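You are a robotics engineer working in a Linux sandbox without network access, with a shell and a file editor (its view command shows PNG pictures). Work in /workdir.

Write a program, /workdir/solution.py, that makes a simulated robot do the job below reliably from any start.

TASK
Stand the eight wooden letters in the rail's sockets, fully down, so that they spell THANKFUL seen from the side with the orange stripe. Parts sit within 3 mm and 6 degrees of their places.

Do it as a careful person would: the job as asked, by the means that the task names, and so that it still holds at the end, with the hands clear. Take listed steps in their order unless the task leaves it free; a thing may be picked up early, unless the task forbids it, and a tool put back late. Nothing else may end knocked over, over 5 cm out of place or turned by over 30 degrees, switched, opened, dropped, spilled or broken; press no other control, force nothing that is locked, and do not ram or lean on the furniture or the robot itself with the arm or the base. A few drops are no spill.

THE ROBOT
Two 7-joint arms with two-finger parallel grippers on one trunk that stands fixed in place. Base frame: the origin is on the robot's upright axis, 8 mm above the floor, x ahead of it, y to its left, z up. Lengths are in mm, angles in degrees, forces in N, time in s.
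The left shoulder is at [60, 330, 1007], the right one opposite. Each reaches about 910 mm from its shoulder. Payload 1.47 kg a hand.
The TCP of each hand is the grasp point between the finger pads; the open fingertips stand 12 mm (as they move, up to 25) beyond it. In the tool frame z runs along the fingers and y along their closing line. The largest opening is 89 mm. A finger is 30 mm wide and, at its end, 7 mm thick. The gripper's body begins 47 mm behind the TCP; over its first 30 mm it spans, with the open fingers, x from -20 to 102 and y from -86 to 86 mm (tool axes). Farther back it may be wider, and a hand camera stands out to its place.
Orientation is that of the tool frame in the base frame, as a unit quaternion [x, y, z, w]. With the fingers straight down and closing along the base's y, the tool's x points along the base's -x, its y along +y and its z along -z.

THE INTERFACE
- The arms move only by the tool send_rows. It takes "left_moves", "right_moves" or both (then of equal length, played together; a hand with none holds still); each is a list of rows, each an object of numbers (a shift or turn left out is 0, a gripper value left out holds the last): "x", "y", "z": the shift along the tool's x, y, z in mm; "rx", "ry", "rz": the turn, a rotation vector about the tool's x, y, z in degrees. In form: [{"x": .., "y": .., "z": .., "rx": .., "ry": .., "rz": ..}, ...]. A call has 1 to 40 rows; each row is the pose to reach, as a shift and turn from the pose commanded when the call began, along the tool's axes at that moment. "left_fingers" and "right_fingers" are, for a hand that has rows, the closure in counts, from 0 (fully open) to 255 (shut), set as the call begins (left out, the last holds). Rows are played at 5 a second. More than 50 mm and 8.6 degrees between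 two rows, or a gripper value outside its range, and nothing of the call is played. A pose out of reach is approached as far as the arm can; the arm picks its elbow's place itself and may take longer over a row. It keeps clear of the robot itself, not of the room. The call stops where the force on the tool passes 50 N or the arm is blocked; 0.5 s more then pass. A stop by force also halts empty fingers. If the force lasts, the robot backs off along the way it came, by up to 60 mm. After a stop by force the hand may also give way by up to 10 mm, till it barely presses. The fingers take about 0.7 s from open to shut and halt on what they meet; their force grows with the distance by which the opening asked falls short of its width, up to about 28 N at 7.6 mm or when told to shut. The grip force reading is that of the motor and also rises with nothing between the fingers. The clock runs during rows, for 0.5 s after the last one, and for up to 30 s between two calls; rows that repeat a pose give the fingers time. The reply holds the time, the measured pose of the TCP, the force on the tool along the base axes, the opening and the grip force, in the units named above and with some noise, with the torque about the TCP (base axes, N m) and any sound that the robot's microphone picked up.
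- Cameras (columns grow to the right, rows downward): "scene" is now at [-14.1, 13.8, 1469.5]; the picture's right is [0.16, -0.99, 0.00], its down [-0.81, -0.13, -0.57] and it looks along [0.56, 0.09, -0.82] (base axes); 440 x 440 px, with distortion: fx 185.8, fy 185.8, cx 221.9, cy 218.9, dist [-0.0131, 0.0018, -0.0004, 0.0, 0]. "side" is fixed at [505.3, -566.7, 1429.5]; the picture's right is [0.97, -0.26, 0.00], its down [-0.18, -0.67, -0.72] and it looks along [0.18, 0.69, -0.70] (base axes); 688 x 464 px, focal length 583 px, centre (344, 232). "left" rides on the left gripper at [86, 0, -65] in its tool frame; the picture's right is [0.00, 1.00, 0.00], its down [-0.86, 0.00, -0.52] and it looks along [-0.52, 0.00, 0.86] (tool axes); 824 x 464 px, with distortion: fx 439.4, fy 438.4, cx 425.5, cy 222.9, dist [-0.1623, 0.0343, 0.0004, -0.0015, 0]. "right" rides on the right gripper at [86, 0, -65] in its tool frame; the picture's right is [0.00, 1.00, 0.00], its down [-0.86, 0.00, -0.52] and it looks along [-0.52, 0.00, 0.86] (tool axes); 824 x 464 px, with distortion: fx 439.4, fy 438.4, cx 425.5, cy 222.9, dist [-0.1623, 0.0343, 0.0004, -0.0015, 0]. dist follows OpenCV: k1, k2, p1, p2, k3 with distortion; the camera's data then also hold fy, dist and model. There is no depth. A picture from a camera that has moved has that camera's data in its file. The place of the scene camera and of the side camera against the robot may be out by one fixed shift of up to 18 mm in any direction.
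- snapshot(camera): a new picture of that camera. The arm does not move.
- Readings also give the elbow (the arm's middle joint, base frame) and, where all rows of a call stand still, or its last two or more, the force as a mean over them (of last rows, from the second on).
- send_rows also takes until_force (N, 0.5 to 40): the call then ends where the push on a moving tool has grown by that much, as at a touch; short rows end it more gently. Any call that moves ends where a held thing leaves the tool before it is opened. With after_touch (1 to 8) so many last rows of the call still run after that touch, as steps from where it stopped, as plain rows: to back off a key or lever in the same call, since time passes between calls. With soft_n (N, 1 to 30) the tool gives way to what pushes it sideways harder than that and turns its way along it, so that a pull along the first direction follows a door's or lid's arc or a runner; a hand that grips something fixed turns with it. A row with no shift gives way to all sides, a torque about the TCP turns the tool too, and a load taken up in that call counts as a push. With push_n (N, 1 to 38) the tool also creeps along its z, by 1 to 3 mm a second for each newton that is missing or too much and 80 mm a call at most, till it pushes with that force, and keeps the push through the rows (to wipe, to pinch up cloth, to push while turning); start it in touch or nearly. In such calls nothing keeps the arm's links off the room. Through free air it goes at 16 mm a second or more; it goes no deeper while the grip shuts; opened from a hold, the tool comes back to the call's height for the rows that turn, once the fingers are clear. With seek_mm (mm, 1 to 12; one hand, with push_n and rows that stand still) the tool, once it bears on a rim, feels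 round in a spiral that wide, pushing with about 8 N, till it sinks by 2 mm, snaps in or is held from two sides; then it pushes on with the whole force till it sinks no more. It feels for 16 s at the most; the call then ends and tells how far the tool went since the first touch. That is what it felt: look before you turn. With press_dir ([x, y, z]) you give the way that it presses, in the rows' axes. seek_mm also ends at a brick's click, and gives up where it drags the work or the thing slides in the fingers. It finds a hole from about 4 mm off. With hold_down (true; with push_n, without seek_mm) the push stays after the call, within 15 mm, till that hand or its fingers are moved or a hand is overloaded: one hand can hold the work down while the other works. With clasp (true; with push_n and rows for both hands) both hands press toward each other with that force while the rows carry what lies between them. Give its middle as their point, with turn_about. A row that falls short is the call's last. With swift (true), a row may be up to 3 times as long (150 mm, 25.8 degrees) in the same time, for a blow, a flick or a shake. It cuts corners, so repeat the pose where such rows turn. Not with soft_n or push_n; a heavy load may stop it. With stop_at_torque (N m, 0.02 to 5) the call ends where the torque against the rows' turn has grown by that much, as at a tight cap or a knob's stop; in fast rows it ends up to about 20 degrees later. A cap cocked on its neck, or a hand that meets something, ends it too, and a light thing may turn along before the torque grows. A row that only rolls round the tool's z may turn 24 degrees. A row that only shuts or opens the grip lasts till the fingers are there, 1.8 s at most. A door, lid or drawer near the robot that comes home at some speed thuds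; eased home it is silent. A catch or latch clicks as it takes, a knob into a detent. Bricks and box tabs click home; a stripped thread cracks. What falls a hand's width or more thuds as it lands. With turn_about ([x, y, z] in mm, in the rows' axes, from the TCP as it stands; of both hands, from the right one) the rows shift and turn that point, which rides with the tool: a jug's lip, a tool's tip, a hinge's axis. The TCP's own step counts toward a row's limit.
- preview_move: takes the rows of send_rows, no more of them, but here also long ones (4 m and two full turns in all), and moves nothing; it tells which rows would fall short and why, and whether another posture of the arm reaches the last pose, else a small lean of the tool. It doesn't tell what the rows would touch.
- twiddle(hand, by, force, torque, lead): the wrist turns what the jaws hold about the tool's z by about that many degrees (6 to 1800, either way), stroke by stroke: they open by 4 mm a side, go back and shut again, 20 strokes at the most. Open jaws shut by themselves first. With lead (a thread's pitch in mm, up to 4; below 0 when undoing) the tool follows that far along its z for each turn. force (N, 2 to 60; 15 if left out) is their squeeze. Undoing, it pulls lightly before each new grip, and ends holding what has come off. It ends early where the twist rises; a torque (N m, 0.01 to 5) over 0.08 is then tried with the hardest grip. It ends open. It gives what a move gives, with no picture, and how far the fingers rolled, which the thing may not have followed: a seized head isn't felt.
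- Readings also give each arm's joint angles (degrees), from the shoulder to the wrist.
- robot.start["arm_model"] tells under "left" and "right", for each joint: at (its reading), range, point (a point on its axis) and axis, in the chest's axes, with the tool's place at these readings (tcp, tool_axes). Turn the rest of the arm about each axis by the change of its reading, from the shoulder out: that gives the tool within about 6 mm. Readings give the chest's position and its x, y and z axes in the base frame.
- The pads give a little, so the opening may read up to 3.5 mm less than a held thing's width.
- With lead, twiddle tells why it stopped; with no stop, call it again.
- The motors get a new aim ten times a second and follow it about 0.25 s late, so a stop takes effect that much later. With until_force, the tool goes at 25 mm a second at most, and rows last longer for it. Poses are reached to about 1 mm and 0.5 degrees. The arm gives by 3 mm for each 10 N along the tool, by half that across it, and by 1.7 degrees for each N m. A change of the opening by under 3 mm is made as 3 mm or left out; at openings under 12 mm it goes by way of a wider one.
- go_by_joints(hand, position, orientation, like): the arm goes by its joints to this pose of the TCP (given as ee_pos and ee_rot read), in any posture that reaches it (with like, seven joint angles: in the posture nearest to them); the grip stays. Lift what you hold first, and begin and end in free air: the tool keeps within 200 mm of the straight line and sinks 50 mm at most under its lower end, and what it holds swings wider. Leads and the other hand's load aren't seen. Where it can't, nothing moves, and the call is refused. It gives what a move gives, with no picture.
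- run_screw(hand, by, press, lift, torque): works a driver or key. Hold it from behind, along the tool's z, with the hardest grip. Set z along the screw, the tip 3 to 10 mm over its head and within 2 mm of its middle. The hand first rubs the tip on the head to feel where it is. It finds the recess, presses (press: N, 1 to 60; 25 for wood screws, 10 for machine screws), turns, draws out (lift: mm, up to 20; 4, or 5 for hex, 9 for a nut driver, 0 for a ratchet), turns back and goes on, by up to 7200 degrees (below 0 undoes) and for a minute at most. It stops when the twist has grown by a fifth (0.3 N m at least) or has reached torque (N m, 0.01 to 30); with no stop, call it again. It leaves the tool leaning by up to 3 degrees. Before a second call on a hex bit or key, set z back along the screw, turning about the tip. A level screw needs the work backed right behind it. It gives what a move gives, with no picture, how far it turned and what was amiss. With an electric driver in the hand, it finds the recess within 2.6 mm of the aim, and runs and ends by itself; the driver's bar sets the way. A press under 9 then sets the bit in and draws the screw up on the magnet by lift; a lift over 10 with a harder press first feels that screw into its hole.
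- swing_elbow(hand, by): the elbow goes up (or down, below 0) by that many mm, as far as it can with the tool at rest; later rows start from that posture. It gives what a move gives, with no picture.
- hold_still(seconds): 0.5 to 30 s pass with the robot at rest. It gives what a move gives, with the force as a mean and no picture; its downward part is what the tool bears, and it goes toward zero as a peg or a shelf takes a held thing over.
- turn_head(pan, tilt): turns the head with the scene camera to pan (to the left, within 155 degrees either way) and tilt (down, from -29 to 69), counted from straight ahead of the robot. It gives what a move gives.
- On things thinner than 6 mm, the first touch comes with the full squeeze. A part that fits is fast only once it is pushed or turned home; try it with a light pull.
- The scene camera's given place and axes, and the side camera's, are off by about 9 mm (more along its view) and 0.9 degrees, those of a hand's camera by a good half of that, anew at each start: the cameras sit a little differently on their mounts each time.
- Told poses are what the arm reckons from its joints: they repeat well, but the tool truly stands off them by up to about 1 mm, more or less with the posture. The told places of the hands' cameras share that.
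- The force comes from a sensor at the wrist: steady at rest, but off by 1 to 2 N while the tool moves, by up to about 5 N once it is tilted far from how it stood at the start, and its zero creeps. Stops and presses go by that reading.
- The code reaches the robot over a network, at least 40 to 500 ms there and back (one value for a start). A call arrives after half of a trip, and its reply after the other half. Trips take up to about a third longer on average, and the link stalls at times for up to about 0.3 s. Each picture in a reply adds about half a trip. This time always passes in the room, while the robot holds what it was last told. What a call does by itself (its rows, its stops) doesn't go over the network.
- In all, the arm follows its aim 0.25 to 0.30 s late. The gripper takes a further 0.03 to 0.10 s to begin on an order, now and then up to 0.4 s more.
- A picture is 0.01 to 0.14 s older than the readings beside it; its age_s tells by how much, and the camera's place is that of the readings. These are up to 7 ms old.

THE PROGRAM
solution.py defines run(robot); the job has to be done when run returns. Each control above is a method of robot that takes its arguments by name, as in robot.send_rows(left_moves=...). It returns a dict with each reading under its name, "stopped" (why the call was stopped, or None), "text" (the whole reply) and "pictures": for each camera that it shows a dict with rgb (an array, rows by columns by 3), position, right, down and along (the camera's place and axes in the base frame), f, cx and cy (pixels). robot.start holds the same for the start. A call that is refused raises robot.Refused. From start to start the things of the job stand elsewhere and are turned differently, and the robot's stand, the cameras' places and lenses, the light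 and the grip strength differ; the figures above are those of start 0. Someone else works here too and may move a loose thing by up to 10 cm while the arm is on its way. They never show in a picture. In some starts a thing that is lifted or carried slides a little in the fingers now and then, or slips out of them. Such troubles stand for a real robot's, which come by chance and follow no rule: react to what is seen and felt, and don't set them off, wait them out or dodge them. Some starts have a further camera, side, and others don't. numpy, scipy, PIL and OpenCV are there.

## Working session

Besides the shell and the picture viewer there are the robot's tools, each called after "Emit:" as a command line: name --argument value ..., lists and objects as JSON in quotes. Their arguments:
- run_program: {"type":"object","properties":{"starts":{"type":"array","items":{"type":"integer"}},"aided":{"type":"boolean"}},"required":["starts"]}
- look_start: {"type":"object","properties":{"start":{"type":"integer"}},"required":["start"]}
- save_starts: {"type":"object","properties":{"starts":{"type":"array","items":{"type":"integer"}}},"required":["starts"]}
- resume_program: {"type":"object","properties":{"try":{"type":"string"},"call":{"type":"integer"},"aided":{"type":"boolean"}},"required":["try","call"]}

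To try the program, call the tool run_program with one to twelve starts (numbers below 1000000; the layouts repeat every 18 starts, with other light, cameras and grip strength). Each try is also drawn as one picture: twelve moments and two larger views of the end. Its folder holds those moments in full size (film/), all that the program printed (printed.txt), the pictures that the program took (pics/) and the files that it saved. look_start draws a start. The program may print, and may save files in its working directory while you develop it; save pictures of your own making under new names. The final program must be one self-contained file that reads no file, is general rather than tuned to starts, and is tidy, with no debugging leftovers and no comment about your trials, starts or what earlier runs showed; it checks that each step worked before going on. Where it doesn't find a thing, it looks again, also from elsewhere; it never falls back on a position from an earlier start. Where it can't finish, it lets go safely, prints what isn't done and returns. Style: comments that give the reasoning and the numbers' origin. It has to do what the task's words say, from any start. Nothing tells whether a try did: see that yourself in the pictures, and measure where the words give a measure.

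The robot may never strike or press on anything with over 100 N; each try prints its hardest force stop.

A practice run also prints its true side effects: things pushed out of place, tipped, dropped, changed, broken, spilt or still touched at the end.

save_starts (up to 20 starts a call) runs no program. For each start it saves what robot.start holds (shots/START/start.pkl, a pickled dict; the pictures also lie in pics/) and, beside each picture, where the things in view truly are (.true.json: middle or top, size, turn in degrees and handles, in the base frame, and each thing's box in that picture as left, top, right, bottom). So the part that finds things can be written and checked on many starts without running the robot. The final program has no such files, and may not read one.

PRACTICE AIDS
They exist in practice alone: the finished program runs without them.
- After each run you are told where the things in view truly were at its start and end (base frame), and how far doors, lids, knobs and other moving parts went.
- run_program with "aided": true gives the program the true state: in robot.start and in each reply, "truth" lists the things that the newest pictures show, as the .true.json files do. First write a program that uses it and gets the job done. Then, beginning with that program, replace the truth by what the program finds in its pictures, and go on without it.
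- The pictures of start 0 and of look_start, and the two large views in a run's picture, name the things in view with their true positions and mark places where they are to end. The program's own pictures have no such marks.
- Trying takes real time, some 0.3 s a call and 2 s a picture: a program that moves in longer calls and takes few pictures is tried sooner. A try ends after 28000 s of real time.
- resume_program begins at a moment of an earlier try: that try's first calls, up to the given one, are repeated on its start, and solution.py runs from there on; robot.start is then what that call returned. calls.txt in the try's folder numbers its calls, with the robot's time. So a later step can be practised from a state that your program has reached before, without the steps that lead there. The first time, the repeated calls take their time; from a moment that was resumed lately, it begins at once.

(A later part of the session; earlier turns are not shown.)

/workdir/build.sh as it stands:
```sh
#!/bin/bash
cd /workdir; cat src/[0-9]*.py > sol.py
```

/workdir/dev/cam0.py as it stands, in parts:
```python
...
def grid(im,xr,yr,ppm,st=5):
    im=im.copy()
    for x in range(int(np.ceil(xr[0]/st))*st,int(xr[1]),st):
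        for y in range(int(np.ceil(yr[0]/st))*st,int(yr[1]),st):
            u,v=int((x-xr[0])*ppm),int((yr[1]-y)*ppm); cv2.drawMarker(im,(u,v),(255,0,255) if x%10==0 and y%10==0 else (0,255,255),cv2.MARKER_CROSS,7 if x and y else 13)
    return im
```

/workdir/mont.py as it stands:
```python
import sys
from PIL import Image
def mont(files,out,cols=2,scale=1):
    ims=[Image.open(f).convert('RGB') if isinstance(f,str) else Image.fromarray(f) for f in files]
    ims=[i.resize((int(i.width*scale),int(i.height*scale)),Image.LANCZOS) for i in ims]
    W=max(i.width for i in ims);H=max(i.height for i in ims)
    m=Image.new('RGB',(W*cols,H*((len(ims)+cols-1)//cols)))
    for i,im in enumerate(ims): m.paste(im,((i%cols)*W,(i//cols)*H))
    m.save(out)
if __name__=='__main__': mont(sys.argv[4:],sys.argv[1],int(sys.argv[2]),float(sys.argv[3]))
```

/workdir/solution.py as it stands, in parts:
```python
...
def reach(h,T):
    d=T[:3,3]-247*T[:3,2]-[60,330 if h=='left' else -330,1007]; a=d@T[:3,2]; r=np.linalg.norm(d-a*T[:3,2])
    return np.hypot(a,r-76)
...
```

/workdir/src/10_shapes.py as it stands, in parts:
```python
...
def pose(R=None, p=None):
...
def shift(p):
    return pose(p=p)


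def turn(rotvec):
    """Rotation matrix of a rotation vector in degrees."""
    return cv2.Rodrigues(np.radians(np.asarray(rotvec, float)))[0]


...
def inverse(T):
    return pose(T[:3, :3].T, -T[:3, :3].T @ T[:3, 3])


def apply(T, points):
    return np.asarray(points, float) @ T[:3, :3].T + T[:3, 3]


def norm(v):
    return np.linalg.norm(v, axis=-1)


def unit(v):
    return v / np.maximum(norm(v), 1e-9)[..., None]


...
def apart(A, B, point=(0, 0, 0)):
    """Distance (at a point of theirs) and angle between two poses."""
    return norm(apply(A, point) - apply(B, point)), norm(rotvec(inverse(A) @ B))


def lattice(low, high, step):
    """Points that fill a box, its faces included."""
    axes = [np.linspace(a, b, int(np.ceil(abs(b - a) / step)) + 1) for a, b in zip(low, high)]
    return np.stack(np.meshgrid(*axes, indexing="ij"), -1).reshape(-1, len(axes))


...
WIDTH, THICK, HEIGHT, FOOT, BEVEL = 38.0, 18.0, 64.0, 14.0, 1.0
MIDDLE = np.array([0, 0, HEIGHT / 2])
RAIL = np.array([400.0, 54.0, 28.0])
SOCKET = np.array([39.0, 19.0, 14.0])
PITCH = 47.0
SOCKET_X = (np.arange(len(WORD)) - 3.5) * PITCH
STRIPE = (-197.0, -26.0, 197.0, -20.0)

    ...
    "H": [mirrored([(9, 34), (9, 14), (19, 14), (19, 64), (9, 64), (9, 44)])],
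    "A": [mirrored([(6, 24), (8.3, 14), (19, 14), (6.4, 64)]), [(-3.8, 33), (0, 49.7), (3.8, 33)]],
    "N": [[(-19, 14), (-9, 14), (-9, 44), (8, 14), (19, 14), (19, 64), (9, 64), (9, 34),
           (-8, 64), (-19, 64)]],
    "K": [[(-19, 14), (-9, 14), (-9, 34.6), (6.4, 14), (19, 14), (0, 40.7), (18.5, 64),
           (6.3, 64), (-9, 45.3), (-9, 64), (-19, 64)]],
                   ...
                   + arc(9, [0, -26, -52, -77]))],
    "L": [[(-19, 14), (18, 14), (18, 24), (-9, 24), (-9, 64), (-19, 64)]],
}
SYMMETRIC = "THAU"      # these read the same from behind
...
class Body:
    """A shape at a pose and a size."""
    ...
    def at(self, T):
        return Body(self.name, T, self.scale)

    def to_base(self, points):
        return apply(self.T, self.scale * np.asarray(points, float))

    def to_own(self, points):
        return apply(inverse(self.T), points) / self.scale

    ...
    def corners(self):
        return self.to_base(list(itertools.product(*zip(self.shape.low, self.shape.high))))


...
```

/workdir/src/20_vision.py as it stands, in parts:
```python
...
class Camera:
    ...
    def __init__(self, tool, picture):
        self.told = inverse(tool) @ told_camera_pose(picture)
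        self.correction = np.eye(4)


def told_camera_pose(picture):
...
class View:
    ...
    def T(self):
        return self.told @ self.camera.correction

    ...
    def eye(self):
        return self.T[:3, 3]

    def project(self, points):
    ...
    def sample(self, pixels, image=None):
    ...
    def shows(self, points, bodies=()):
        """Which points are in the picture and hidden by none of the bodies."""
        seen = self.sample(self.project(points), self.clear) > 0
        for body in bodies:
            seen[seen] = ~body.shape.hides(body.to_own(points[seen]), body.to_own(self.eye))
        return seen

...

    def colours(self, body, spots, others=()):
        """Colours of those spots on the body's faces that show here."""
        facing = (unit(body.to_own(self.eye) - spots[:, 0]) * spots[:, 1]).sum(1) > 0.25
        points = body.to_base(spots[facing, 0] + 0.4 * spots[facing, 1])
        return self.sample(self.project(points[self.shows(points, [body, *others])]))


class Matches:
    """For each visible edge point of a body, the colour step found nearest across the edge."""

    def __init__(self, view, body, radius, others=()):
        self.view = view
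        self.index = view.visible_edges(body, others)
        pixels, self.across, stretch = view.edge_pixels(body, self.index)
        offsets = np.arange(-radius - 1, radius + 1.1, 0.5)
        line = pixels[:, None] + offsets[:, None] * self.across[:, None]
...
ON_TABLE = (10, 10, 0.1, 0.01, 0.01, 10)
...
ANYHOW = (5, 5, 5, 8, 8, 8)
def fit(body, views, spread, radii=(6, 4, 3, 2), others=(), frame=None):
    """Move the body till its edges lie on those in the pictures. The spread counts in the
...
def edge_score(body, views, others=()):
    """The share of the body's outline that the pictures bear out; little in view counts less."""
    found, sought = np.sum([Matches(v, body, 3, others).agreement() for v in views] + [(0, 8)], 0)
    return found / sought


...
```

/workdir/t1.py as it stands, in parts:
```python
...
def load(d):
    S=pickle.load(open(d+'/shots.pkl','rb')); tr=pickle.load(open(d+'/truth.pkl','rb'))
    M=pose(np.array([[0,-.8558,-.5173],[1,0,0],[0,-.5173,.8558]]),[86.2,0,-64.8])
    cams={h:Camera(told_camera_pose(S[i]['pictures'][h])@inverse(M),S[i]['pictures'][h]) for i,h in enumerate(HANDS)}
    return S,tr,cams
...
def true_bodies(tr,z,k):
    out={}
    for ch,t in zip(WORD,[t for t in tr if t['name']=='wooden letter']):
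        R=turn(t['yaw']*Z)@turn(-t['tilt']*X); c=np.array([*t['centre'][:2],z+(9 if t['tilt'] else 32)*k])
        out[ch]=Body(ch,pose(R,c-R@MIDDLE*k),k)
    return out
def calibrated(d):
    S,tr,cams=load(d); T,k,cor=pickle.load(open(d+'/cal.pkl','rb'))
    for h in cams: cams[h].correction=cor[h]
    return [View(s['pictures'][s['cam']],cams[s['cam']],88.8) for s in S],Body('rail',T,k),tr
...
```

View /workdir/v/a.png

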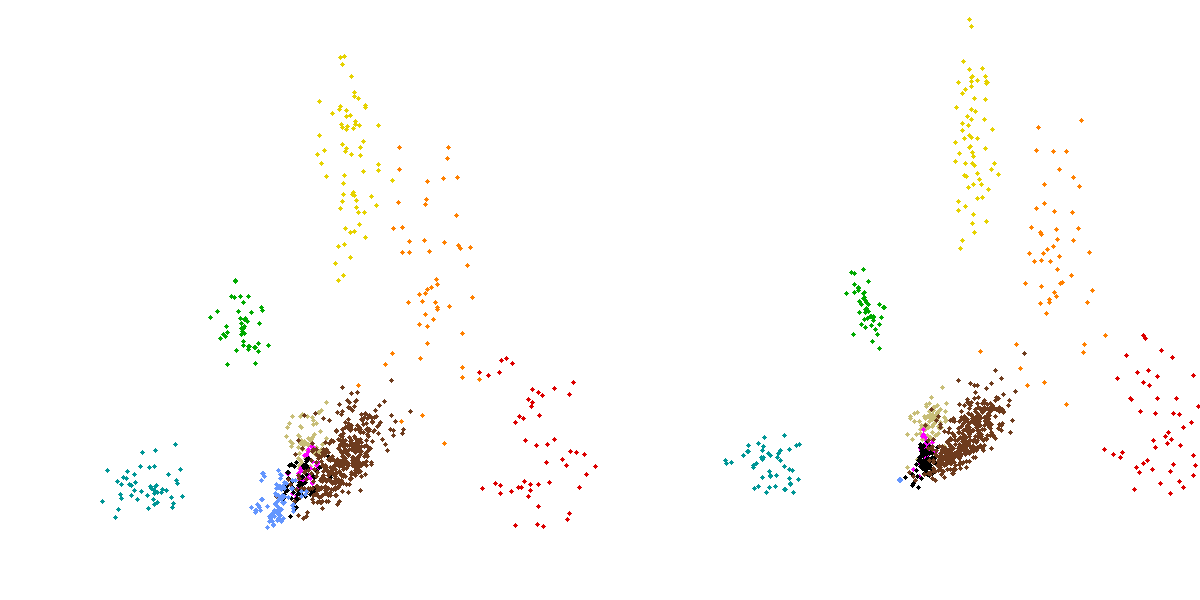

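```bash
cd /workdir && python3 - <<'E'
import re
p='src/10_shapes.py';s=open(p).read()
s=s.replace("SOCKET = np.array([39.0, 19.0, 14.0])","SOCKET = np.array([38.85, 18.8, 14.0])").replace("PITCH = 47.0","PITCH = 47.03").replace("(-197.0, -26.0, 197.0, -20.0)","(-196.4, -26.15, 196.4, -19.8)")
s=s.replace("(19, 14), (6.4, 64)]","(19, 14), (5.7, 64)]").replace("(-9, 44), (8, 14), (19, 14), (19, 64), (9, 64), (9, 34),\n           (-8, 64)","(-9, 45.4), (8.8, 14), (19, 14), (19, 64), (9, 64), (9, 32.6),\n           (-8.8, 64)").replace("(18, 14), (18, 24)","(19, 14), (19, 24)")
s=s.replace("(-9, 34.6), (6.4, 14), (19, 14), (0, 40.7), (18.5, 64)","(-9, 34), (6, 14), (18.8, 14), (-0.3, 40.4), (18.7, 64)")
open(p,'w').write(s)
import pickle,numpy as np
cols=pickle.load(open('/workdir/cols.pkl','rb'))
for n in cols:
    if not cols[n]: continue
    q=np.concatenate([np.log(a+12)-np.log(r+12) for a,r in cols[n]]);F=np.c_[q[:,0]-q[:,1],q[:,1]-q[:,2],q.mean(1)]
    print(n,np.percentile(F,[5,50,95],axis=0).T.round(2).tolist())
E
cat > src/30_letters.py <<'E'

# ---------------------------------------------------------------- finding the letters

# Mean and spread of (log red/green, log green/blue, log brightness), each against the table
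# in the same picture, which cancels the camera's exposure and colour cast.
COLOURS = {
    "T": ((0.70, 0.85, -0.55), (0.16, 0.35, 0.45)),
    "H": ((0.14, 0.24, 0.00), (0.07, 0.12, 0.45)),
    "A": ((-0.15, 0.66, -0.75), (0.10, 0.18, 0.50)),
    "N": ((1.13, 0.22, -0.90), (0.22, 0.25, 0.45)),
    "K": ((0.33, 1.30, -0.55), (0.10, 0.35, 0.45)),
    "F": ((0.12, 0.12, 0.05), (0.06, 0.09, 0.35)),
    "U": ((-0.57, 0.06, -0.75), (0.17, 0.12, 0.45)),
    "L": ((0.12, 0.07, -0.45), (0.05, 0.08, 0.45)),
    "wood": ((0.32, 0.20, -1.00), (0.12, 0.13, 0.50)),
    "table": ((-0.01, -0.01, -0.10), (0.04, 0.06, 0.35)),
}
GLYPH_MIDDLE = np.array([0, 0, (FOOT + HEIGHT) / 2])
# The faces that a letter can rest on: sole, back, front, either flank, head.
RESTS = [turn(v) for v in (0 * X, -90 * X, 90 * X, 90 * Y, -90 * Y, 180 * X)]
SURE = 0.5              # true poses score 0.55 to 0.85 in letter_score


class Palette:
    """How much each pixel of a view looks like each paint, like bare wood or like the table."""

    def __init__(self, view, table_points):
        samples = view.sample(view.project(table_points[view.shows(table_points)]))
        if len(samples) >= 30:
            # Whatever stands on the table is nearly always redder than it.
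            redness = (samples[:, 0] + 12) / (samples[:, 1] + 12)
            view.camera.table_colour = np.median(samples[redness <= np.quantile(redness, 0.8)], 0)
        light = np.log(cv2.GaussianBlur(view.rgb, (0, 0), 1) + 12) - np.log(view.camera.table_colour + 12)
        self.features = np.float32(light @ [[1, 0, 1 / 3], [-1, 1, 1 / 3], [0, -1, 1 / 3]])
        self.rivals = {name: self.density(name) for name in ("table", "wood")}
        self.maps = {}

    def density(self, name):
        mean, spread = np.float32(COLOURS[name])
        return (1 + np.square((self.features - mean) / spread).sum(-1) / 8) ** -5

    def __getitem__(self, name):
        if name not in self.maps:
            own = self.density(name)
            rivals = sum(density for other, density in self.rivals.items() if other != name)
            self.maps[name] = own / (own + 0.7 * rivals + 0.01)
        return self.maps[name]


def letter_score(letter, views, others=()):
    """0 to 1: edges where the letter's should be, and its paint and wood between them."""
    shares = []
    for name, spots in ((letter.name, letter.shape.paint), ("wood", letter.shape.wood)):
        values = [view.sample(view.project(view.visible_spots(letter, spots, others)[0]),
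                              view.palette[name]) for view in views]
        shares.append(min(1, np.concatenate(values + [[0.5] * 3]).mean() / 0.55))
    return edge_score(letter, views, others) * shares[0] * (0.5 + 0.5 * shares[1])


def paint_spots(name, views, space):
    """Up to four places in a lattice of points where the views agree on this letter's paint."""
    votes, voters = np.zeros(space.shape[:-1]), 0.5
    for view in views:
        pixels = view.project(space)
        seen = view.sample(pixels, view.clear)
        votes += view.sample(pixels, view.palette[name]) * seen
        voters = voters + seen
    votes = ndimage.gaussian_filter((votes / voters) ** 3, (1.5, 1.5, 0.7), mode="constant")
    for _ in range(4):
        place = space[np.unravel_index(votes.argmax(), votes.shape)]
        if votes.max() < 0.01:
            return
        yield place
        votes[norm(space[..., :2] - place[:2]) < 28] = 0


def best_views(views, place, others, count):
    """The nearest views that show most of what is around this place."""
    around = place + lattice((-25, -25, -8), (25, 25, 16), 25)
    worth = [view.shows(around, others).mean() ** 2 / norm(view.eye - place) for view in views]
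    return [views[i] for i in np.argsort(worth)[::-1][:count] if worth[i] > 0]


def guesses(starts, shifts, views, others):
    """For each starting pose, the shift at which it covers most of its colours; best first."""
    place = starts[0].to_base(GLYPH_MIDDLE)
    slides = [(view.project(place + shifts) - view.project(place))[:, None] for view in views]
    rated = []
    for letter in starts:
        gain = np.zeros(len(shifts))
        for view, slide in zip(views, slides):
            for name, spots in ((letter.name, letter.shape.paint[::3]), ("wood", letter.shape.wood)):
                points, facing = view.visible_spots(letter, spots, others)
                gain += (view.sample(view.project(points) + slide, view.palette[name]) - 0.35) @ facing
        rated.append((gain.max(), letter.at(shift(shifts[gain.argmax()]) @ letter.T)))
    return [letter for _, letter in sorted(rated, key=lambda pair: -pair[0])]


def resting(name, R, place, level, scale):
    """The letter turned by R, its painted part over the place, its lowest point at that level."""
    letter = Body(name, pose(R, place - R @ GLYPH_MIDDLE * scale), scale)
    return letter.at(shift((level - letter.corners[:, 2].min()) * Z) @ letter.T)


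def letter_at(name, place, views, rail, others, leaning=False):
    """The best pose for this letter near a place, and its score. It is tried squarely at rest
    on the table or the rail, or else leaning in any way."""
    views = best_views(views, place, others, 4)
    others = [body for body in others if body is rail or norm(body.centre - place) < 150]
    yaws = np.arange(0, 180 if name in SYMMETRIC else 360, 15)
    if leaning:
        turns = Rotation.random(40 * len(yaws), random_state=0).as_matrix()
        starts = [Body(name, pose(R, place - R @ GLYPH_MIDDLE * rail.scale), rail.scale) for R in turns]
        shifts = lattice((-12, -12, -12), (12, 12, 12), 4)
    else:
        levels = [0] + [RAIL[2]] * bool((np.abs(rail.to_own(place)) < rail.high + 25)[:2].all())
        rests = [(R, level) for R in RESTS for level in levels]
        rests += [(np.eye(3), RAIL[2] - SOCKET[2])] * (len(levels) - 1)
        starts = [resting(name, turn(yaw * Z) @ R, place, rail.to_base(level * Z)[2], rail.scale)
                  for R, level in rests
                  for yaw in (yaws if abs(R[2, 2]) > 0.5 else np.arange(0, 360, 15))]
        shifts = lattice((-15, -15, 0), (15, 15, 0), 2.5)
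    spread = ANYHOW if leaning else ON_TABLE
    fits = [fit(letter, views, spread, others=others)
            for letter in guesses(starts, shifts, views[:3], others)[:16 if leaning else 8]]
    # Look-alikes that the colours barely tell apart: the same letter turned about itself.
    best = max(fits, key=lambda letter: letter_score(letter, views, others))
    if name not in SYMMETRIC:
        fits = [best, fit(best.at(best.T @ pose(turn(180 * Z))), views, spread, others=others)]
    return max(((letter_score(letter, views, others), letter) for letter in fits),
               key=lambda pair: pair[0])

E
python3 - <<'E'
p='/workdir/src/20_vision.py';s=open(p).read()
a=s.index("    def colours(self");b=s.index("class Matches")
s=s[:a]+'''    def visible_spots(self, body, spots, others=()):
        """Those spots on the body's faces that show here, and how squarely each is seen."""
        facing = (unit(body.to_own(self.eye) - spots[:, 0]) * spots[:, 1]).sum(1)
        spots, facing = spots[facing > 0.2], facing[facing > 0.2]
        points = body.to_base(spots[:, 0] + 0.4 * spots[:, 1])
        seen = self.shows(points, [body, *others])
        return points[seen], facing[seen]


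'''+s[b:]
s=s.replace("        self.correction = np.eye(4)\n","        self.correction = np.eye(4)\n        self.table_colour = np.full(3, 160.0)\n")
open(p,'w').write(s)
E
./build.sh; cat > t3.py <<'E'
from t1 import *
for d in sorted(glob.glob('runs/005_*'))[int(sys.argv[1])::2]:
    V,rail,tr=calibrated(d);B=true_bodies(tr,rail.T[2,3],rail.scale);V=V[2:];t=time.time()
    F=rail.T@pose(turn((0 if rail.T[0,1]>0 else 180)*Z))
    for v in V: v.palette=Palette(v,apply(F,lattice((-260,-170,0),(300,-40,0),10)))
    space=apply(F,lattice((-360,-240,9),(480,72,57),6)).reshape(141,53,-1,3)
    out=[];found=[rail]
    for n in 'KNUATHFL':
        best=(0,None)
        for i,p in enumerate(paint_spots(n,V,space)):
            r=letter_at(n,p,V,rail,found)
            if r[0]>best[0]: best=r
            if r[0]>SURE: break
            out.append(f'({r[0]:.2f})')
        b=best[1];found.append(b);e=apart(b.T,B[n].T,MIDDLE);a=min(e[1],180-e[1]) if n in SYMMETRIC else e[1]
        fl=letter_score(fit(b.at(b.T@pose(turn(180*Z))),V,ON_TABLE),best_views(V,p,found[:-1],4),found[:-1])
        out.append(f"{n}{best[0]:.2f}"+(f"/{fl:.2f}" if n not in SYMMETRIC else '')+(f" ERR{e[0]:.0f},{a:.0f}" if e[0]>2.5 or a>2 else ''))
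    print(d[9:],*out,round(time.time()-t))
E
export OMP_NUM_THREADS=1 OPENBLAS_NUM_THREADS=1; python3 t3.py 0 & python3 t3.py 1; wait
```

```text
T [[0.5, 0.68, 0.89], [0.46, 0.85, 1.32], [-1.05, -0.52, -0.15]]
H [[0.05, 0.14, 0.25], [0.14, 0.24, 0.43], [-1.01, 0.15, 0.41]]
A [[-0.2, -0.14, -0.05], [0.46, 0.65, 0.79], [-1.17, -0.67, -0.24]]
N [[0.78, 1.08, 1.29], [-0.03, 0.15, 0.47], [-1.54, -0.86, -0.37]]
K [[0.23, 0.32, 0.52], [0.79, 1.28, 1.65], [-1.11, -0.46, -0.02]]
F [[0.08, 0.12, 0.15], [0.06, 0.11, 0.17], [-0.26, 0.22, 0.46]]
U [[-0.71, -0.54, -0.33], [-0.04, 0.06, 0.14], [-1.26, -0.72, -0.16]]
L [[0.05, 0.11, 0.15], [-0.01, 0.06, 0.13], [-1.4, -0.29, 0.02]]
wood [[0.1, 0.29, 0.45], [0.01, 0.16, 0.36], [-1.43, -0.95, -0.35]]
table [[-0.05, -0.0, 0.02], [-0.03, -0.0, 0.04], [-0.44, 0.0, 0.14]]Traceback (most recent call last):
  File "/workdir/t3.py", line 11, in <module>
    r=letter_at(n,p,V,rail,found)
  File "/workdir/sol.py", line 639, in letter_at
    levels = [0] + [RAIL[2]] * bool((np.abs(rail.to_own(place)) < rail.high + 25)[:2].all())
                                                                  ^^^^^^^^^
AttributeError: 'Body' object has no attribute 'high'
Traceback (most recent call last):
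  File "/workdir/t3.py", line 11, in <module>
    r=letter_at(n,p,V,rail,found)
  File "/workdir/sol.py", line 639, in letter_at
    levels = [0] + [RAIL[2]] * bool((np.abs(rail.to_own(place)) < rail.high + 25)[:2].all())
                                                                  ^^^^^^^^^
AttributeError: 'Body' object has no attribute 'high'
```

```bash
cd /workdir && sed -i 's/rail.high + 25/rail.shape.high + 25/' src/30_letters.py && ./build.sh && export OMP_NUM_THREADS=1 OPENBLAS_NUM_THREADS=1; python3 t3.py 0 & python3 t3.py 1; wait
```

```text
start1 K0.79/0.51 N0.73/0.57 U0.77 A0.78 T0.81 (0.07) (0.09) (0.13) H0.89 (0.18) (0.12) (0.12) (0.18) F0.18/0.11 ERR657,114 (0.16) (0.11) (0.10) (0.20) L0.20/0.08 ERR432,91 12
start11 K0.76/0.50 N0.79/0.61 U0.66 A0.68 (0.16) (0.25) (0.18) T0.81 (0.21) (0.25) (0.24) (0.38) H0.38 ERR209,89 (0.21) (0.25) (0.25) (0.08) F0.25/0.20 ERR252,97 (0.35) (0.27) (0.15) (0.26) L0.35/0.20 ERR254,180 14
start2 K0.84/0.51 N0.85/0.73 (0.08) U0.84 A0.77 T0.80 (0.19) H0.79 (0.21) (0.17) (0.19) (0.23) F0.23/0.21 ERR253,170 (0.14) L0.76/0.27 11
start3 K0.73/0.42 N0.73/0.57 (0.12) U0.75 A0.80 (0.15) T0.76 (0.17) (0.22) (0.22) (0.20) H0.22 ERR212,46 (0.27) (0.28) (0.22) (0.23) F0.28/0.22 ERR359,137 (0.25) (0.24) (0.24) (0.25) L0.25/0.09 ERR424,180 13
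start6 K0.77/0.48 N0.80/0.68 (0.14) U0.85 A0.81 (0.19) (0.15) T0.80 (0.28) (0.28) (0.25) (0.25) H0.28 ERR275,73 (0.37) (0.31) (0.27) (0.30) F0.37/0.28 ERR295,104 (0.33) (0.28) (0.39) (0.31) L0.39/0.10 ERR201,180 14
start8 K0.85/0.48 N0.83/0.67 U0.88 A0.71 (0.20) (0.24) (0.27) (0.30) T0.30 ERR321,76 (0.25) (0.22) (0.06) (0.09) H0.25 ERR203,61 (0.30) (0.18) (0.09) (0.21) F0.30/0.20 ERR471,166 (0.12) (0.24) (0.24) (0.12) L0.24/0.14 ERR473,180 14
start10 K0.70/0.47 (0.26) (0.21) (0.13) (0.14) N0.26/0.00 ERR16,91 (0.09) U0.84 A0.70 (0.12) (0.11) T0.72 (0.06) (0.06) H0.55 ERR434,61 F0.72/0.56 (0.18) L0.61/0.47 ERR273,127 11
start18 K0.81/0.54 N0.80/0.67 (0.12) U0.83 A0.73 (0.17) (0.15) T0.74 (0.23) (0.22) (0.30) (0.26) H0.30 ERR172,63 (0.29) (0.44) (0.37) (0.28) F0.44/0.30 ERR227,94 (0.32) (0.34) (0.34) (0.34) L0.34/0.27 ERR195,94 13
start22 K0.82/0.57 N0.79/0.64 (0.13) U0.79 A0.73 (0.18) (0.26) (0.18) T0.77 (0.19) (0.12) (0.17) (0.18) H0.19 ERR283,64 (0.17) (0.09) (0.20) (0.20) F0.20/0.14 ERR459,118 (0.25) (0.23) (0.31) (0.17) L0.31/0.18 ERR374,180 13
start5 (0.22) (0.25) (0.18) (0.20) K0.25/0.21 ERR17,105 N0.85/0.74 (0.09) U0.84 A0.78 (0.19) T0.82 (0.26) (0.25) (0.24) (0.25) H0.26 ERR169,73 (0.26) (0.27) (0.24) (0.24) F0.27/0.28 ERR332,180 (0.27) (0.27) (0.32) (0.39) L0.39/0.27 ERR222,93 15
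start7 K0.71/0.48 N0.72/0.58 U0.77 A0.65 (0.14) T0.75 (0.16) (0.18) H0.85 (0.17) (0.08) (0.16) (0.14) F0.17/0.11 ERR632,162 (0.14) (0.14) (0.09) (0.14) L0.14/0.17 ERR424,100 11
start9 K0.83/0.54 N0.75/0.60 (0.08) U0.66 A0.69 (0.09) (0.11) T0.75 (0.16) (0.22) (0.27) (0.23) H0.27 ERR238,57 (0.20) (0.22) (0.28) (0.14) F0.28/0.21 ERR232,92 (0.26) (0.18) (0.31) (0.37) L0.37/0.25 ERR192,84 15
```

```bash
cd /workdir && cat > src/40_desk.py <<'E'

# ---------------------------------------------------------------- a map of the table

class Desk:
    """The table from above: where it is bare, and how high the other things on it reach.
    Its frame lies under the rail as first seen, with y pointing away from the robot."""
    CELL = 2.0
    LOW, HIGH = np.array([-520.0, -360.0]), np.array([560.0, 280.0])

    def __init__(self, rail):
        self.T = rail.T @ pose(turn((0 if rail.T[0, 1] > 0 else 180) * Z))
        self.level = rail.T[2, 3]
        self.front = apply(self.T, lattice((-260, -170, 0), (300, -40, 0), 8))
        self.size = tuple(np.int32((self.HIGH - self.LOW) / self.CELL) + 1)
        self.local = lattice((*self.LOW, 0), (*self.HIGH, 0), self.CELL).reshape(*self.size, 3)
        self.points = apply(self.T, self.local)
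        self.bare = np.zeros(self.size, bool)
        self.on_table = np.ones(self.size, bool)
        self.clutter = np.zeros(self.size, np.float32)
        self.space = None

    def distance_to(self, mask):
        return cv2.distanceTransform(np.uint8(~mask), cv2.DIST_L2, 5) * self.CELL

    def carve(self, views, rail):
        """Wherever a picture shows bare table, nothing stands along that line of sight."""
        heights = np.arange(0, 61, 6)
        space = self.points[::2, ::2, None] + heights[:, None] * Z
        empty = np.zeros(space.shape[:-1], bool)
        for view in views:
            bare = cv2.erode(np.uint8(view.palette["table"] > 0.88) * view.clear, np.ones((5, 5)))
            empty |= view.sample(view.project(space), bare) > 0
        top = np.where(empty.any(-1), heights[empty.argmax(-1)], heights[-1])
        top = np.float32(np.kron(top, np.ones((2, 2)))[:self.size[0], :self.size[1]])
        labels, _ = ndimage.label(self.distance_to(self.distance_to(top > 0) > 6) <= 6)
        sizes = np.bincount(labels[labels > 0], minlength=2)
        self.bare = (labels > 0) & (sizes[labels] >= 0.1 * sizes.max())
        hull = cv2.convexHull(np.int32(np.argwhere(self.bare)[:, ::-1]))
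        self.on_table = cv2.fillConvexPoly(np.zeros(self.size, np.uint8), hull, 1) > 0
        # What is too broad for a letter or a spool is either the floor, or something that may
        # be tall, like the boards that lean back behind the rail: take it as a steep slope.
        by_rail = self.distance_to(self.footprint(rail.corners)) < 16
        broad = (self.distance_to(self.distance_to(self.bare | by_rail) > 50) <= 54) & ~self.bare
        floor = ~self.on_table & (self.local[..., 1] < 45)
        tall = broad & ~floor & ~by_rail
        self.clutter = np.where(tall, 30 + 2 * self.distance_to(~tall), top * ~(floor | by_rail))
        self.clutter = np.float32(np.minimum(self.clutter, 300))
        self.search_area = ((self.on_table & ~broad) | by_rail)[::3, ::3]
        self.space = self.points[::3, ::3, None] + np.arange(9, 80, 8)[:, None] * Z

    def cells(self, points):
        return (apply(inverse(self.T), points)[..., :2] - self.LOW) / self.CELL

    def footprint(self, points):
        hull = cv2.convexHull(np.int32(np.round(self.cells(points)[:, ::-1])))
        return cv2.fillConvexPoly(np.zeros(self.size, np.uint8), hull, 1) > 0

    def account_for(self, letter):
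        """This much of the clutter is a letter, which is followed on its own."""
        near = self.distance_to(self.footprint(letter.corners)) < 14
        self.clutter[near] = 0
        self.bare |= near & self.on_table

    def read(self, grid, points):
        cells = np.clip(np.round(self.cells(points)).astype(int), 0, np.subtract(self.size, 1))
        return grid[cells[..., 0], cells[..., 1]]

E
python3 - <<'E'
p='/workdir/src/30_letters.py';s=open(p).read()
a=s.index("def paint_spots");b=s.index("def best_views")
s=s[:a]+'''def paint_spots(name, views, desk, others):
    """Up to six places over the table where the views agree on this letter's paint."""
    space = desk.space
    votes, voters = np.zeros(space.shape[:-1]), 0.5
    for view in views:
        pixels = view.project(space)
        seen = view.sample(pixels, view.clear)
        votes += view.sample(pixels, view.palette[name]) * seen
        voters = voters + seen
    votes = (votes / voters) ** 4 * desk.search_area[..., None]
    for body in others:
        own = body.to_own(space)
        votes[((own > body.shape.low - 3) & (own < body.shape.high + 3)).all(-1)] = 0
    votes = ndimage.gaussian_filter(votes, (1.5, 1.5, 1), mode="constant")
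    for _ in range(6):
        place = space[np.unravel_index(votes.argmax(), votes.shape)]
        if votes.max() < 0.003:
            return
        yield place
        votes[norm(space - place) < 32] = 0


'''+s[b:]
s=s.replace("shifts = lattice((-15, -15, 0), (15, 15, 0), 2.5)","shifts = lattice((-24, -24, 0), (24, 24, 0), 3)")
open(p,'w').write(s)
p='/workdir/t3.py';s=open(p).read()
a=s.index("    F=rail");b=s.index("    out=[]")
s=s[:a]+'''    desk=Desk(rail)
    for v in V: v.palette=Palette(v,desk.front)
    desk.carve(V,rail)
    cv2.imwrite(f'v/m_{d[14:]}.png',np.rot90(np.uint8(np.dstack([desk.bare*200,desk.search_area.repeat(3,0).repeat(3,1)[:541,:321]*90,np.minimum(desk.clutter*3,255)]))))
'''+s[b:].replace("V,space)","V,desk,found)")
open(p,'w').write(s)
E
./build.sh && export OMP_NUM_THREADS=1 OPENBLAS_NUM_THREADS=1; python3 t3.py 0 & python3 t3.py 1; wait; python3 mont.py v/a.png 4 .7 v/m_*.png
```

```text
start1 K0.79/0.51 N0.72/0.57 U0.77 A0.78 T0.81 (0.24) (0.27) (0.31) (0.23) (0.26) H0.89 (0.20) (0.31) (0.25) (0.26) (0.26) (0.17) F0.31/0.18 ERR398,172 (0.33) (0.36) (0.36) (0.21) (0.35) (0.19) L0.36/0.24 ERR249,180 19
start11 K0.76/0.50 N0.79/0.61 U0.66 A0.68 (0.19) (0.18) T0.81 (0.16) (0.21) (0.19) H0.84 (0.24) (0.21) (0.25) F0.80/0.67 (0.13) (0.27) (0.18) (0.38) (0.38) (0.22) L0.38/0.30 ERR208,118 18
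start2 K0.84/0.51 N0.85/0.73 U0.81 A0.77 T0.80 (0.30) (0.29) (0.28) (0.25) (0.31) (0.22) H0.31 ERR275,64 (0.29) (0.25) (0.25) (0.30) (0.30) (0.23) F0.30/0.19 ERR312,169 (0.22) (0.32) (0.47) (0.34) (0.27) (0.32) L0.47/0.20 ERR196,105 20
start3 K0.73/0.42 N0.73/0.57 (0.12) (0.17) (0.11) U0.75 A0.79 (0.19) T0.76 (0.26) (0.21) (0.27) (0.27) (0.17) H0.74 (0.24) (0.28) (0.19) (0.23) (0.24) F0.78/0.63 L0.74/0.32 16
start6 K0.82/0.44 N0.80/0.68 (0.16) U0.85 A0.81 (0.22) (0.16) (0.21) (0.35) T0.80 (0.20) (0.22) (0.37) H0.89 (0.22) (0.26) F0.81/0.67 L0.78/0.34 14
start8 K0.85/0.48 N0.83/0.67 U0.88 A0.71 (0.20) (0.20) (0.31) (0.18) (0.32) T0.80 (0.18) H0.89 (0.19) (0.18) (0.23) (0.19) (0.21) (0.27) F0.27/0.23 ERR278,165 L0.79/0.35 16
start10 K0.70/0.47 (0.22) (0.40) (0.22) (0.14) (0.20) (0.15) N0.40/0.31 ERR255,176 (0.09) U0.84 A0.70 (0.12) (0.13) T0.73 (0.23) (0.15) H0.55 ERR434,61 (0.23) (0.21) (0.21) (0.22) (0.23) (0.22) F0.23/0.24 ERR380,113 (0.29) (0.19) (0.22) (0.22) (0.25) (0.08) L0.29/0.14 ERR252,123 20
start18 K0.80/0.53 N0.80/0.67 (0.12) U0.83 A0.73 (0.17) (0.22) T0.75 H0.58 ERR240,40 (0.26) (0.20) (0.24) (0.25) (0.19) (0.26) F0.26/0.17 ERR254,94 (0.29) (0.29) (0.21) (0.26) (0.26) (0.09) L0.29/0.24 ERR196,123 18
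start22 K0.83/0.57 N0.78/0.65 (0.13) U0.79 A0.73 (0.20) (0.17) (0.20) (0.41) T0.77 (0.24) (0.24) (0.32) (0.25) (0.29) (0.24) H0.32 ERR269,0 (0.24) (0.24) (0.24) (0.24) (0.23) (0.24) F0.24/0.14 ERR194,122 (0.31) (0.30) (0.25) (0.32) (0.31) (0.28) L0.32/0.20 ERR212,90 20
start5 (0.22) (0.33) (0.26) (0.35) (0.19) (0.18) K0.35/0.27 ERR572,116 N0.85/0.74 (0.09) U0.84 A0.78 T0.82 (0.18) H0.90 (0.20) F0.83/0.68 L0.82/0.34 13
start7 K0.71/0.49 N0.72/0.59 U0.77 A0.65 T0.75 (0.26) (0.21) (0.18) H0.85 (0.23) (0.22) (0.20) (0.23) (0.20) F0.80/0.58 (0.23) (0.21) (0.18) (0.30) (0.17) (0.15) L0.30/0.19 ERR204,103 16
start9 K0.84/0.55 N0.75/0.60 (0.08) U0.66 A0.69 (0.11) (0.11) (0.17) (0.13) T0.75 H0.58 ERR247,10 (0.22) (0.18) (0.18) (0.22) (0.20) (0.19) F0.22/0.22 ERR190,116 (0.12) (0.25) (0.26) (0.20) (0.17) L0.78/0.32 20
```

View /workdir/v/a.png

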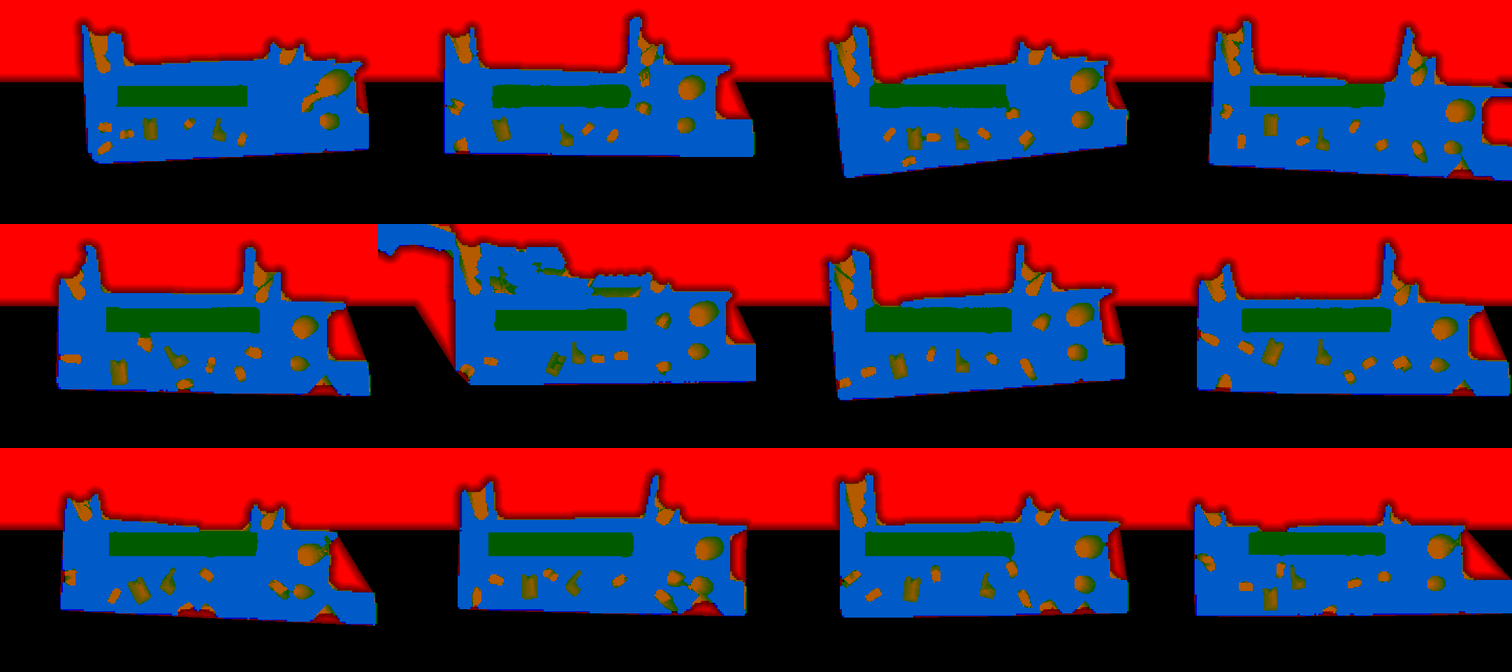

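```bash
cd /workdir && python3 - <<'E'
p='/workdir/src/40_desk.py';s=open(p).read()
a=s.index("    def carve");b=s.index("    def cells")
s=s[:a]+'''    def opened(self, mask, radius):
        """The mask without its parts that are too narrow for a disc of this radius."""
        return self.distance_to(self.distance_to(~mask) > radius) <= radius

    def carve(self, views, rail):
        """Wherever a picture shows bare table, nothing stands along that line of sight."""
        blue = {view: cv2.erode(np.uint8(view.palette["table"] > 0.8) * view.clear, np.ones((3, 3)))
                for view in views}
        votes = sum(1.0 * view.sample(view.project(self.points), blue[view]) for view in views)
        voters = sum(view.shows(self.points, [rail]) for view in views)
        labels, _ = ndimage.label(self.opened(votes > 0.34 * voters, 5))
        sizes = np.bincount(labels[labels > 0], minlength=2)
        self.bare = (labels > 0) & (sizes[labels] >= 0.2 * sizes.max())
        self.on_table = self.footprint(np.r_[self.points[self.bare], rail.corners])
        heights = np.arange(0, 61, 6)
        columns = self.points[self.on_table & ~self.bare][:, None] + heights[:, None] * Z
        empty = np.zeros(columns.shape[:-1], bool) | (heights == heights[-1])
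        for view in views:
            ray = columns - view.eye
            behind = view.eye + ray * (self.level - view.eye[2]) / ray[..., 2:]
            empty |= (view.sample(view.project(columns), blue[view]) > 0) & self.read(self.bare, behind)
        top = np.zeros(self.size)
        top[self.on_table & ~self.bare] = heights[empty.argmax(-1)]
        # What is too broad for a letter or a spool is either the floor, or something that may
        # be tall, like the boards that lean back behind the rail: take it as a steep slope.
        from_rail = self.distance_to(self.footprint(rail.corners))
        floor = (self.distance_to(~self.on_table) < 6) & (self.local[..., 1] < 45)
        unknown = ~(self.bare | floor) & (from_rail > 14)
        tall = self.opened(unknown, 50) & unknown
        slope = np.minimum(30 + 2 * self.distance_to(~tall), 300)
        self.clutter = np.float32(np.where(tall, slope, top * unknown))
        self.search_area = (self.on_table & (self.distance_to(tall) > 30) | (from_rail < 1))[::3, ::3]

'''+s[b:]
s=s.replace("        self.space = None\n","        self.space = self.points[::3, ::3, None] + np.arange(9, 80, 8)[:, None] * Z\n        self.search_area = self.on_table[::3, ::3]\n")
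open(p,'w').write(s)
p='/workdir/src/30_letters.py';s=open(p).read()
s=s.replace('''    space = desk.space
    votes, voters = np.zeros(space.shape[:-1]), 0.5
    for view in views:
        pixels = view.project(space)
        seen = view.sample(pixels, view.clear)
        votes += view.sample(pixels, view.palette[name]) * seen
        voters = voters + seen
    votes = (votes / voters) ** 4 * desk.search_area[..., None]
    for body in others:
        own = body.to_own(space)
        votes[((own > body.shape.low - 3) & (own < body.shape.high + 3)).all(-1)] = 0
''','''    space, points = desk.space, desk.space[desk.search_area]
    doubt, voters = 0.5, 0.01
    for view in views:
        pixels = view.project(points)
        seen = view.sample(pixels, view.clear)
        # Another thing may hide the paint, but bare table seen through a point rules it out.
        doubt += seen * (1 - view.sample(pixels, view.palette[name])
                         + 3 * view.sample(pixels, view.palette["table"]) ** 4)
        voters += 1.0 * seen
    for body in others:
        own = body.to_own(points)
        doubt[((own > body.shape.low - 3) & (own < body.shape.high + 3)).all(-1)] = np.inf
    votes = np.zeros(space.shape[:-1])
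    votes[desk.search_area] = np.exp(-3 * doubt / voters)
''').replace("0.7 * rivals + 0.01","0.7 * rivals + 0.025")
s=s.replace('"H": ((0.14, 0.24, 0.00), (0.07, 0.12, 0.45))','"H": ((0.14, 0.25, 0.05), (0.06, 0.10, 0.40))').replace('"F": ((0.12, 0.12, 0.05), (0.06, 0.09, 0.35))','"F": ((0.12, 0.11, 0.15), (0.05, 0.07, 0.30))').replace('"L": ((0.12, 0.07, -0.45), (0.05, 0.08, 0.45))','"L": ((0.11, 0.06, -0.45), (0.04, 0.06, 0.40))')
open(p,'w').write(s)
p='/workdir/t3.py';s=open(p).read()
s=s.replace("V=V[2:];","").replace("r[0]>SURE","r[0]>.65").replace("f'({r[0]:.2f})'","f'({r[0]:.1f}@%.0f,%.0f,%.0f)'%tuple(apply(inverse(desk.T),p)) if i<1 or r[0]>.45 else '.'")
s=s.replace('''+(f"/{fl:.2f}" if n not in SYMMETRIC else '')''','')
open(p,'w').write(s)
E
./build.sh && export OMP_NUM_THREADS=1 OPENBLAS_NUM_THREADS=1; python3 t3.py 0 & python3 t3.py 1; wait; python3 mont.py v/a.png 4 .55 v/m_*.png
```

```text
start1 K0.79 N0.78 U0.75 A0.77 (0.3@410,30,33) . . T0.81 H0.89 F0.80 L0.84 9
start11 K0.76 N0.79 U0.70 A0.73 (0.2@398,30,33) . . T0.79 H0.84 (0.1@488,12,41) . . . F0.80 (0.2@494,6,25) . . . . . L0.28 ERR424,178 12
start2 K0.84 N0.83 (0.1@326,-120,25) U0.81 A0.77 (0.2@338,-24,25) . T0.81 H0.79 F0.82 L0.76 9
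start3 K0.73 N0.72 (0.1@380,-90,25) U0.71 A0.79 (0.2@392,12,25) . T0.76 H0.74 F0.77 L0.74 9
start6 K0.77 N0.80 (0.1@338,-132,17) U0.83 A0.81 (0.2@350,-36,25) T0.82 H0.89 F0.82 L0.78 9
start8 K0.85 N0.82 (0.2@404,-108,25) U0.87 A0.71 (0.2@410,-12,25) . T0.82 H0.89 F0.84 L0.77 10
start10 K0.75 (0.3@-280,-132,33) . . . . . N0.31 ERR16,167 (0.1@350,-78,25) U0.81 A0.70 (0.1@356,12,33) . . T0.73 H0.81 F0.70 (0.1@494,-36,33) . . . . . L0.22 ERR446,178 14
start18 K0.80 N0.79 (0.1@386,-138,17) U0.85 A0.71 (0.2@392,-54,25) . T0.73 (0.6@110,-84,49) H0.88 F0.79 L0.82 10
start22 K0.83 N0.79 (0.1@380,-90,25) U0.77 A0.74 (0.2@392,18,25) . T0.79 (0.4@-178,84,25) . . . . . H0.38 ERR258,58 (0.2@494,-42,33) . . . . . F0.21 ERR334,123 (0.2@482,-36,41) . . . . L0.81 15
start5 K0.83 N0.86 (0.1@344,-120,17) U0.83 A0.78 (0.2@356,-24,25) . T0.80 H0.90 F0.80 L0.82 10
start7 K0.74 N0.73 U0.77 (0.6@320,-90,33) (0.6@320,-90,65) (0.6@338,-78,9) (0.6@320,-114,9) . (0.6@296,-108,49) A0.65 (0.2@398,-12,25) T0.76 H0.85 F0.80 L0.75 12
start9 K0.84 N0.79 (0.1@338,-108,17) U0.68 A0.69 (0.1@338,-18,33) . . T0.75 H0.89 F0.79 (0.2@428,-48,25) . . . . . L0.17 ERR500,180 12
```

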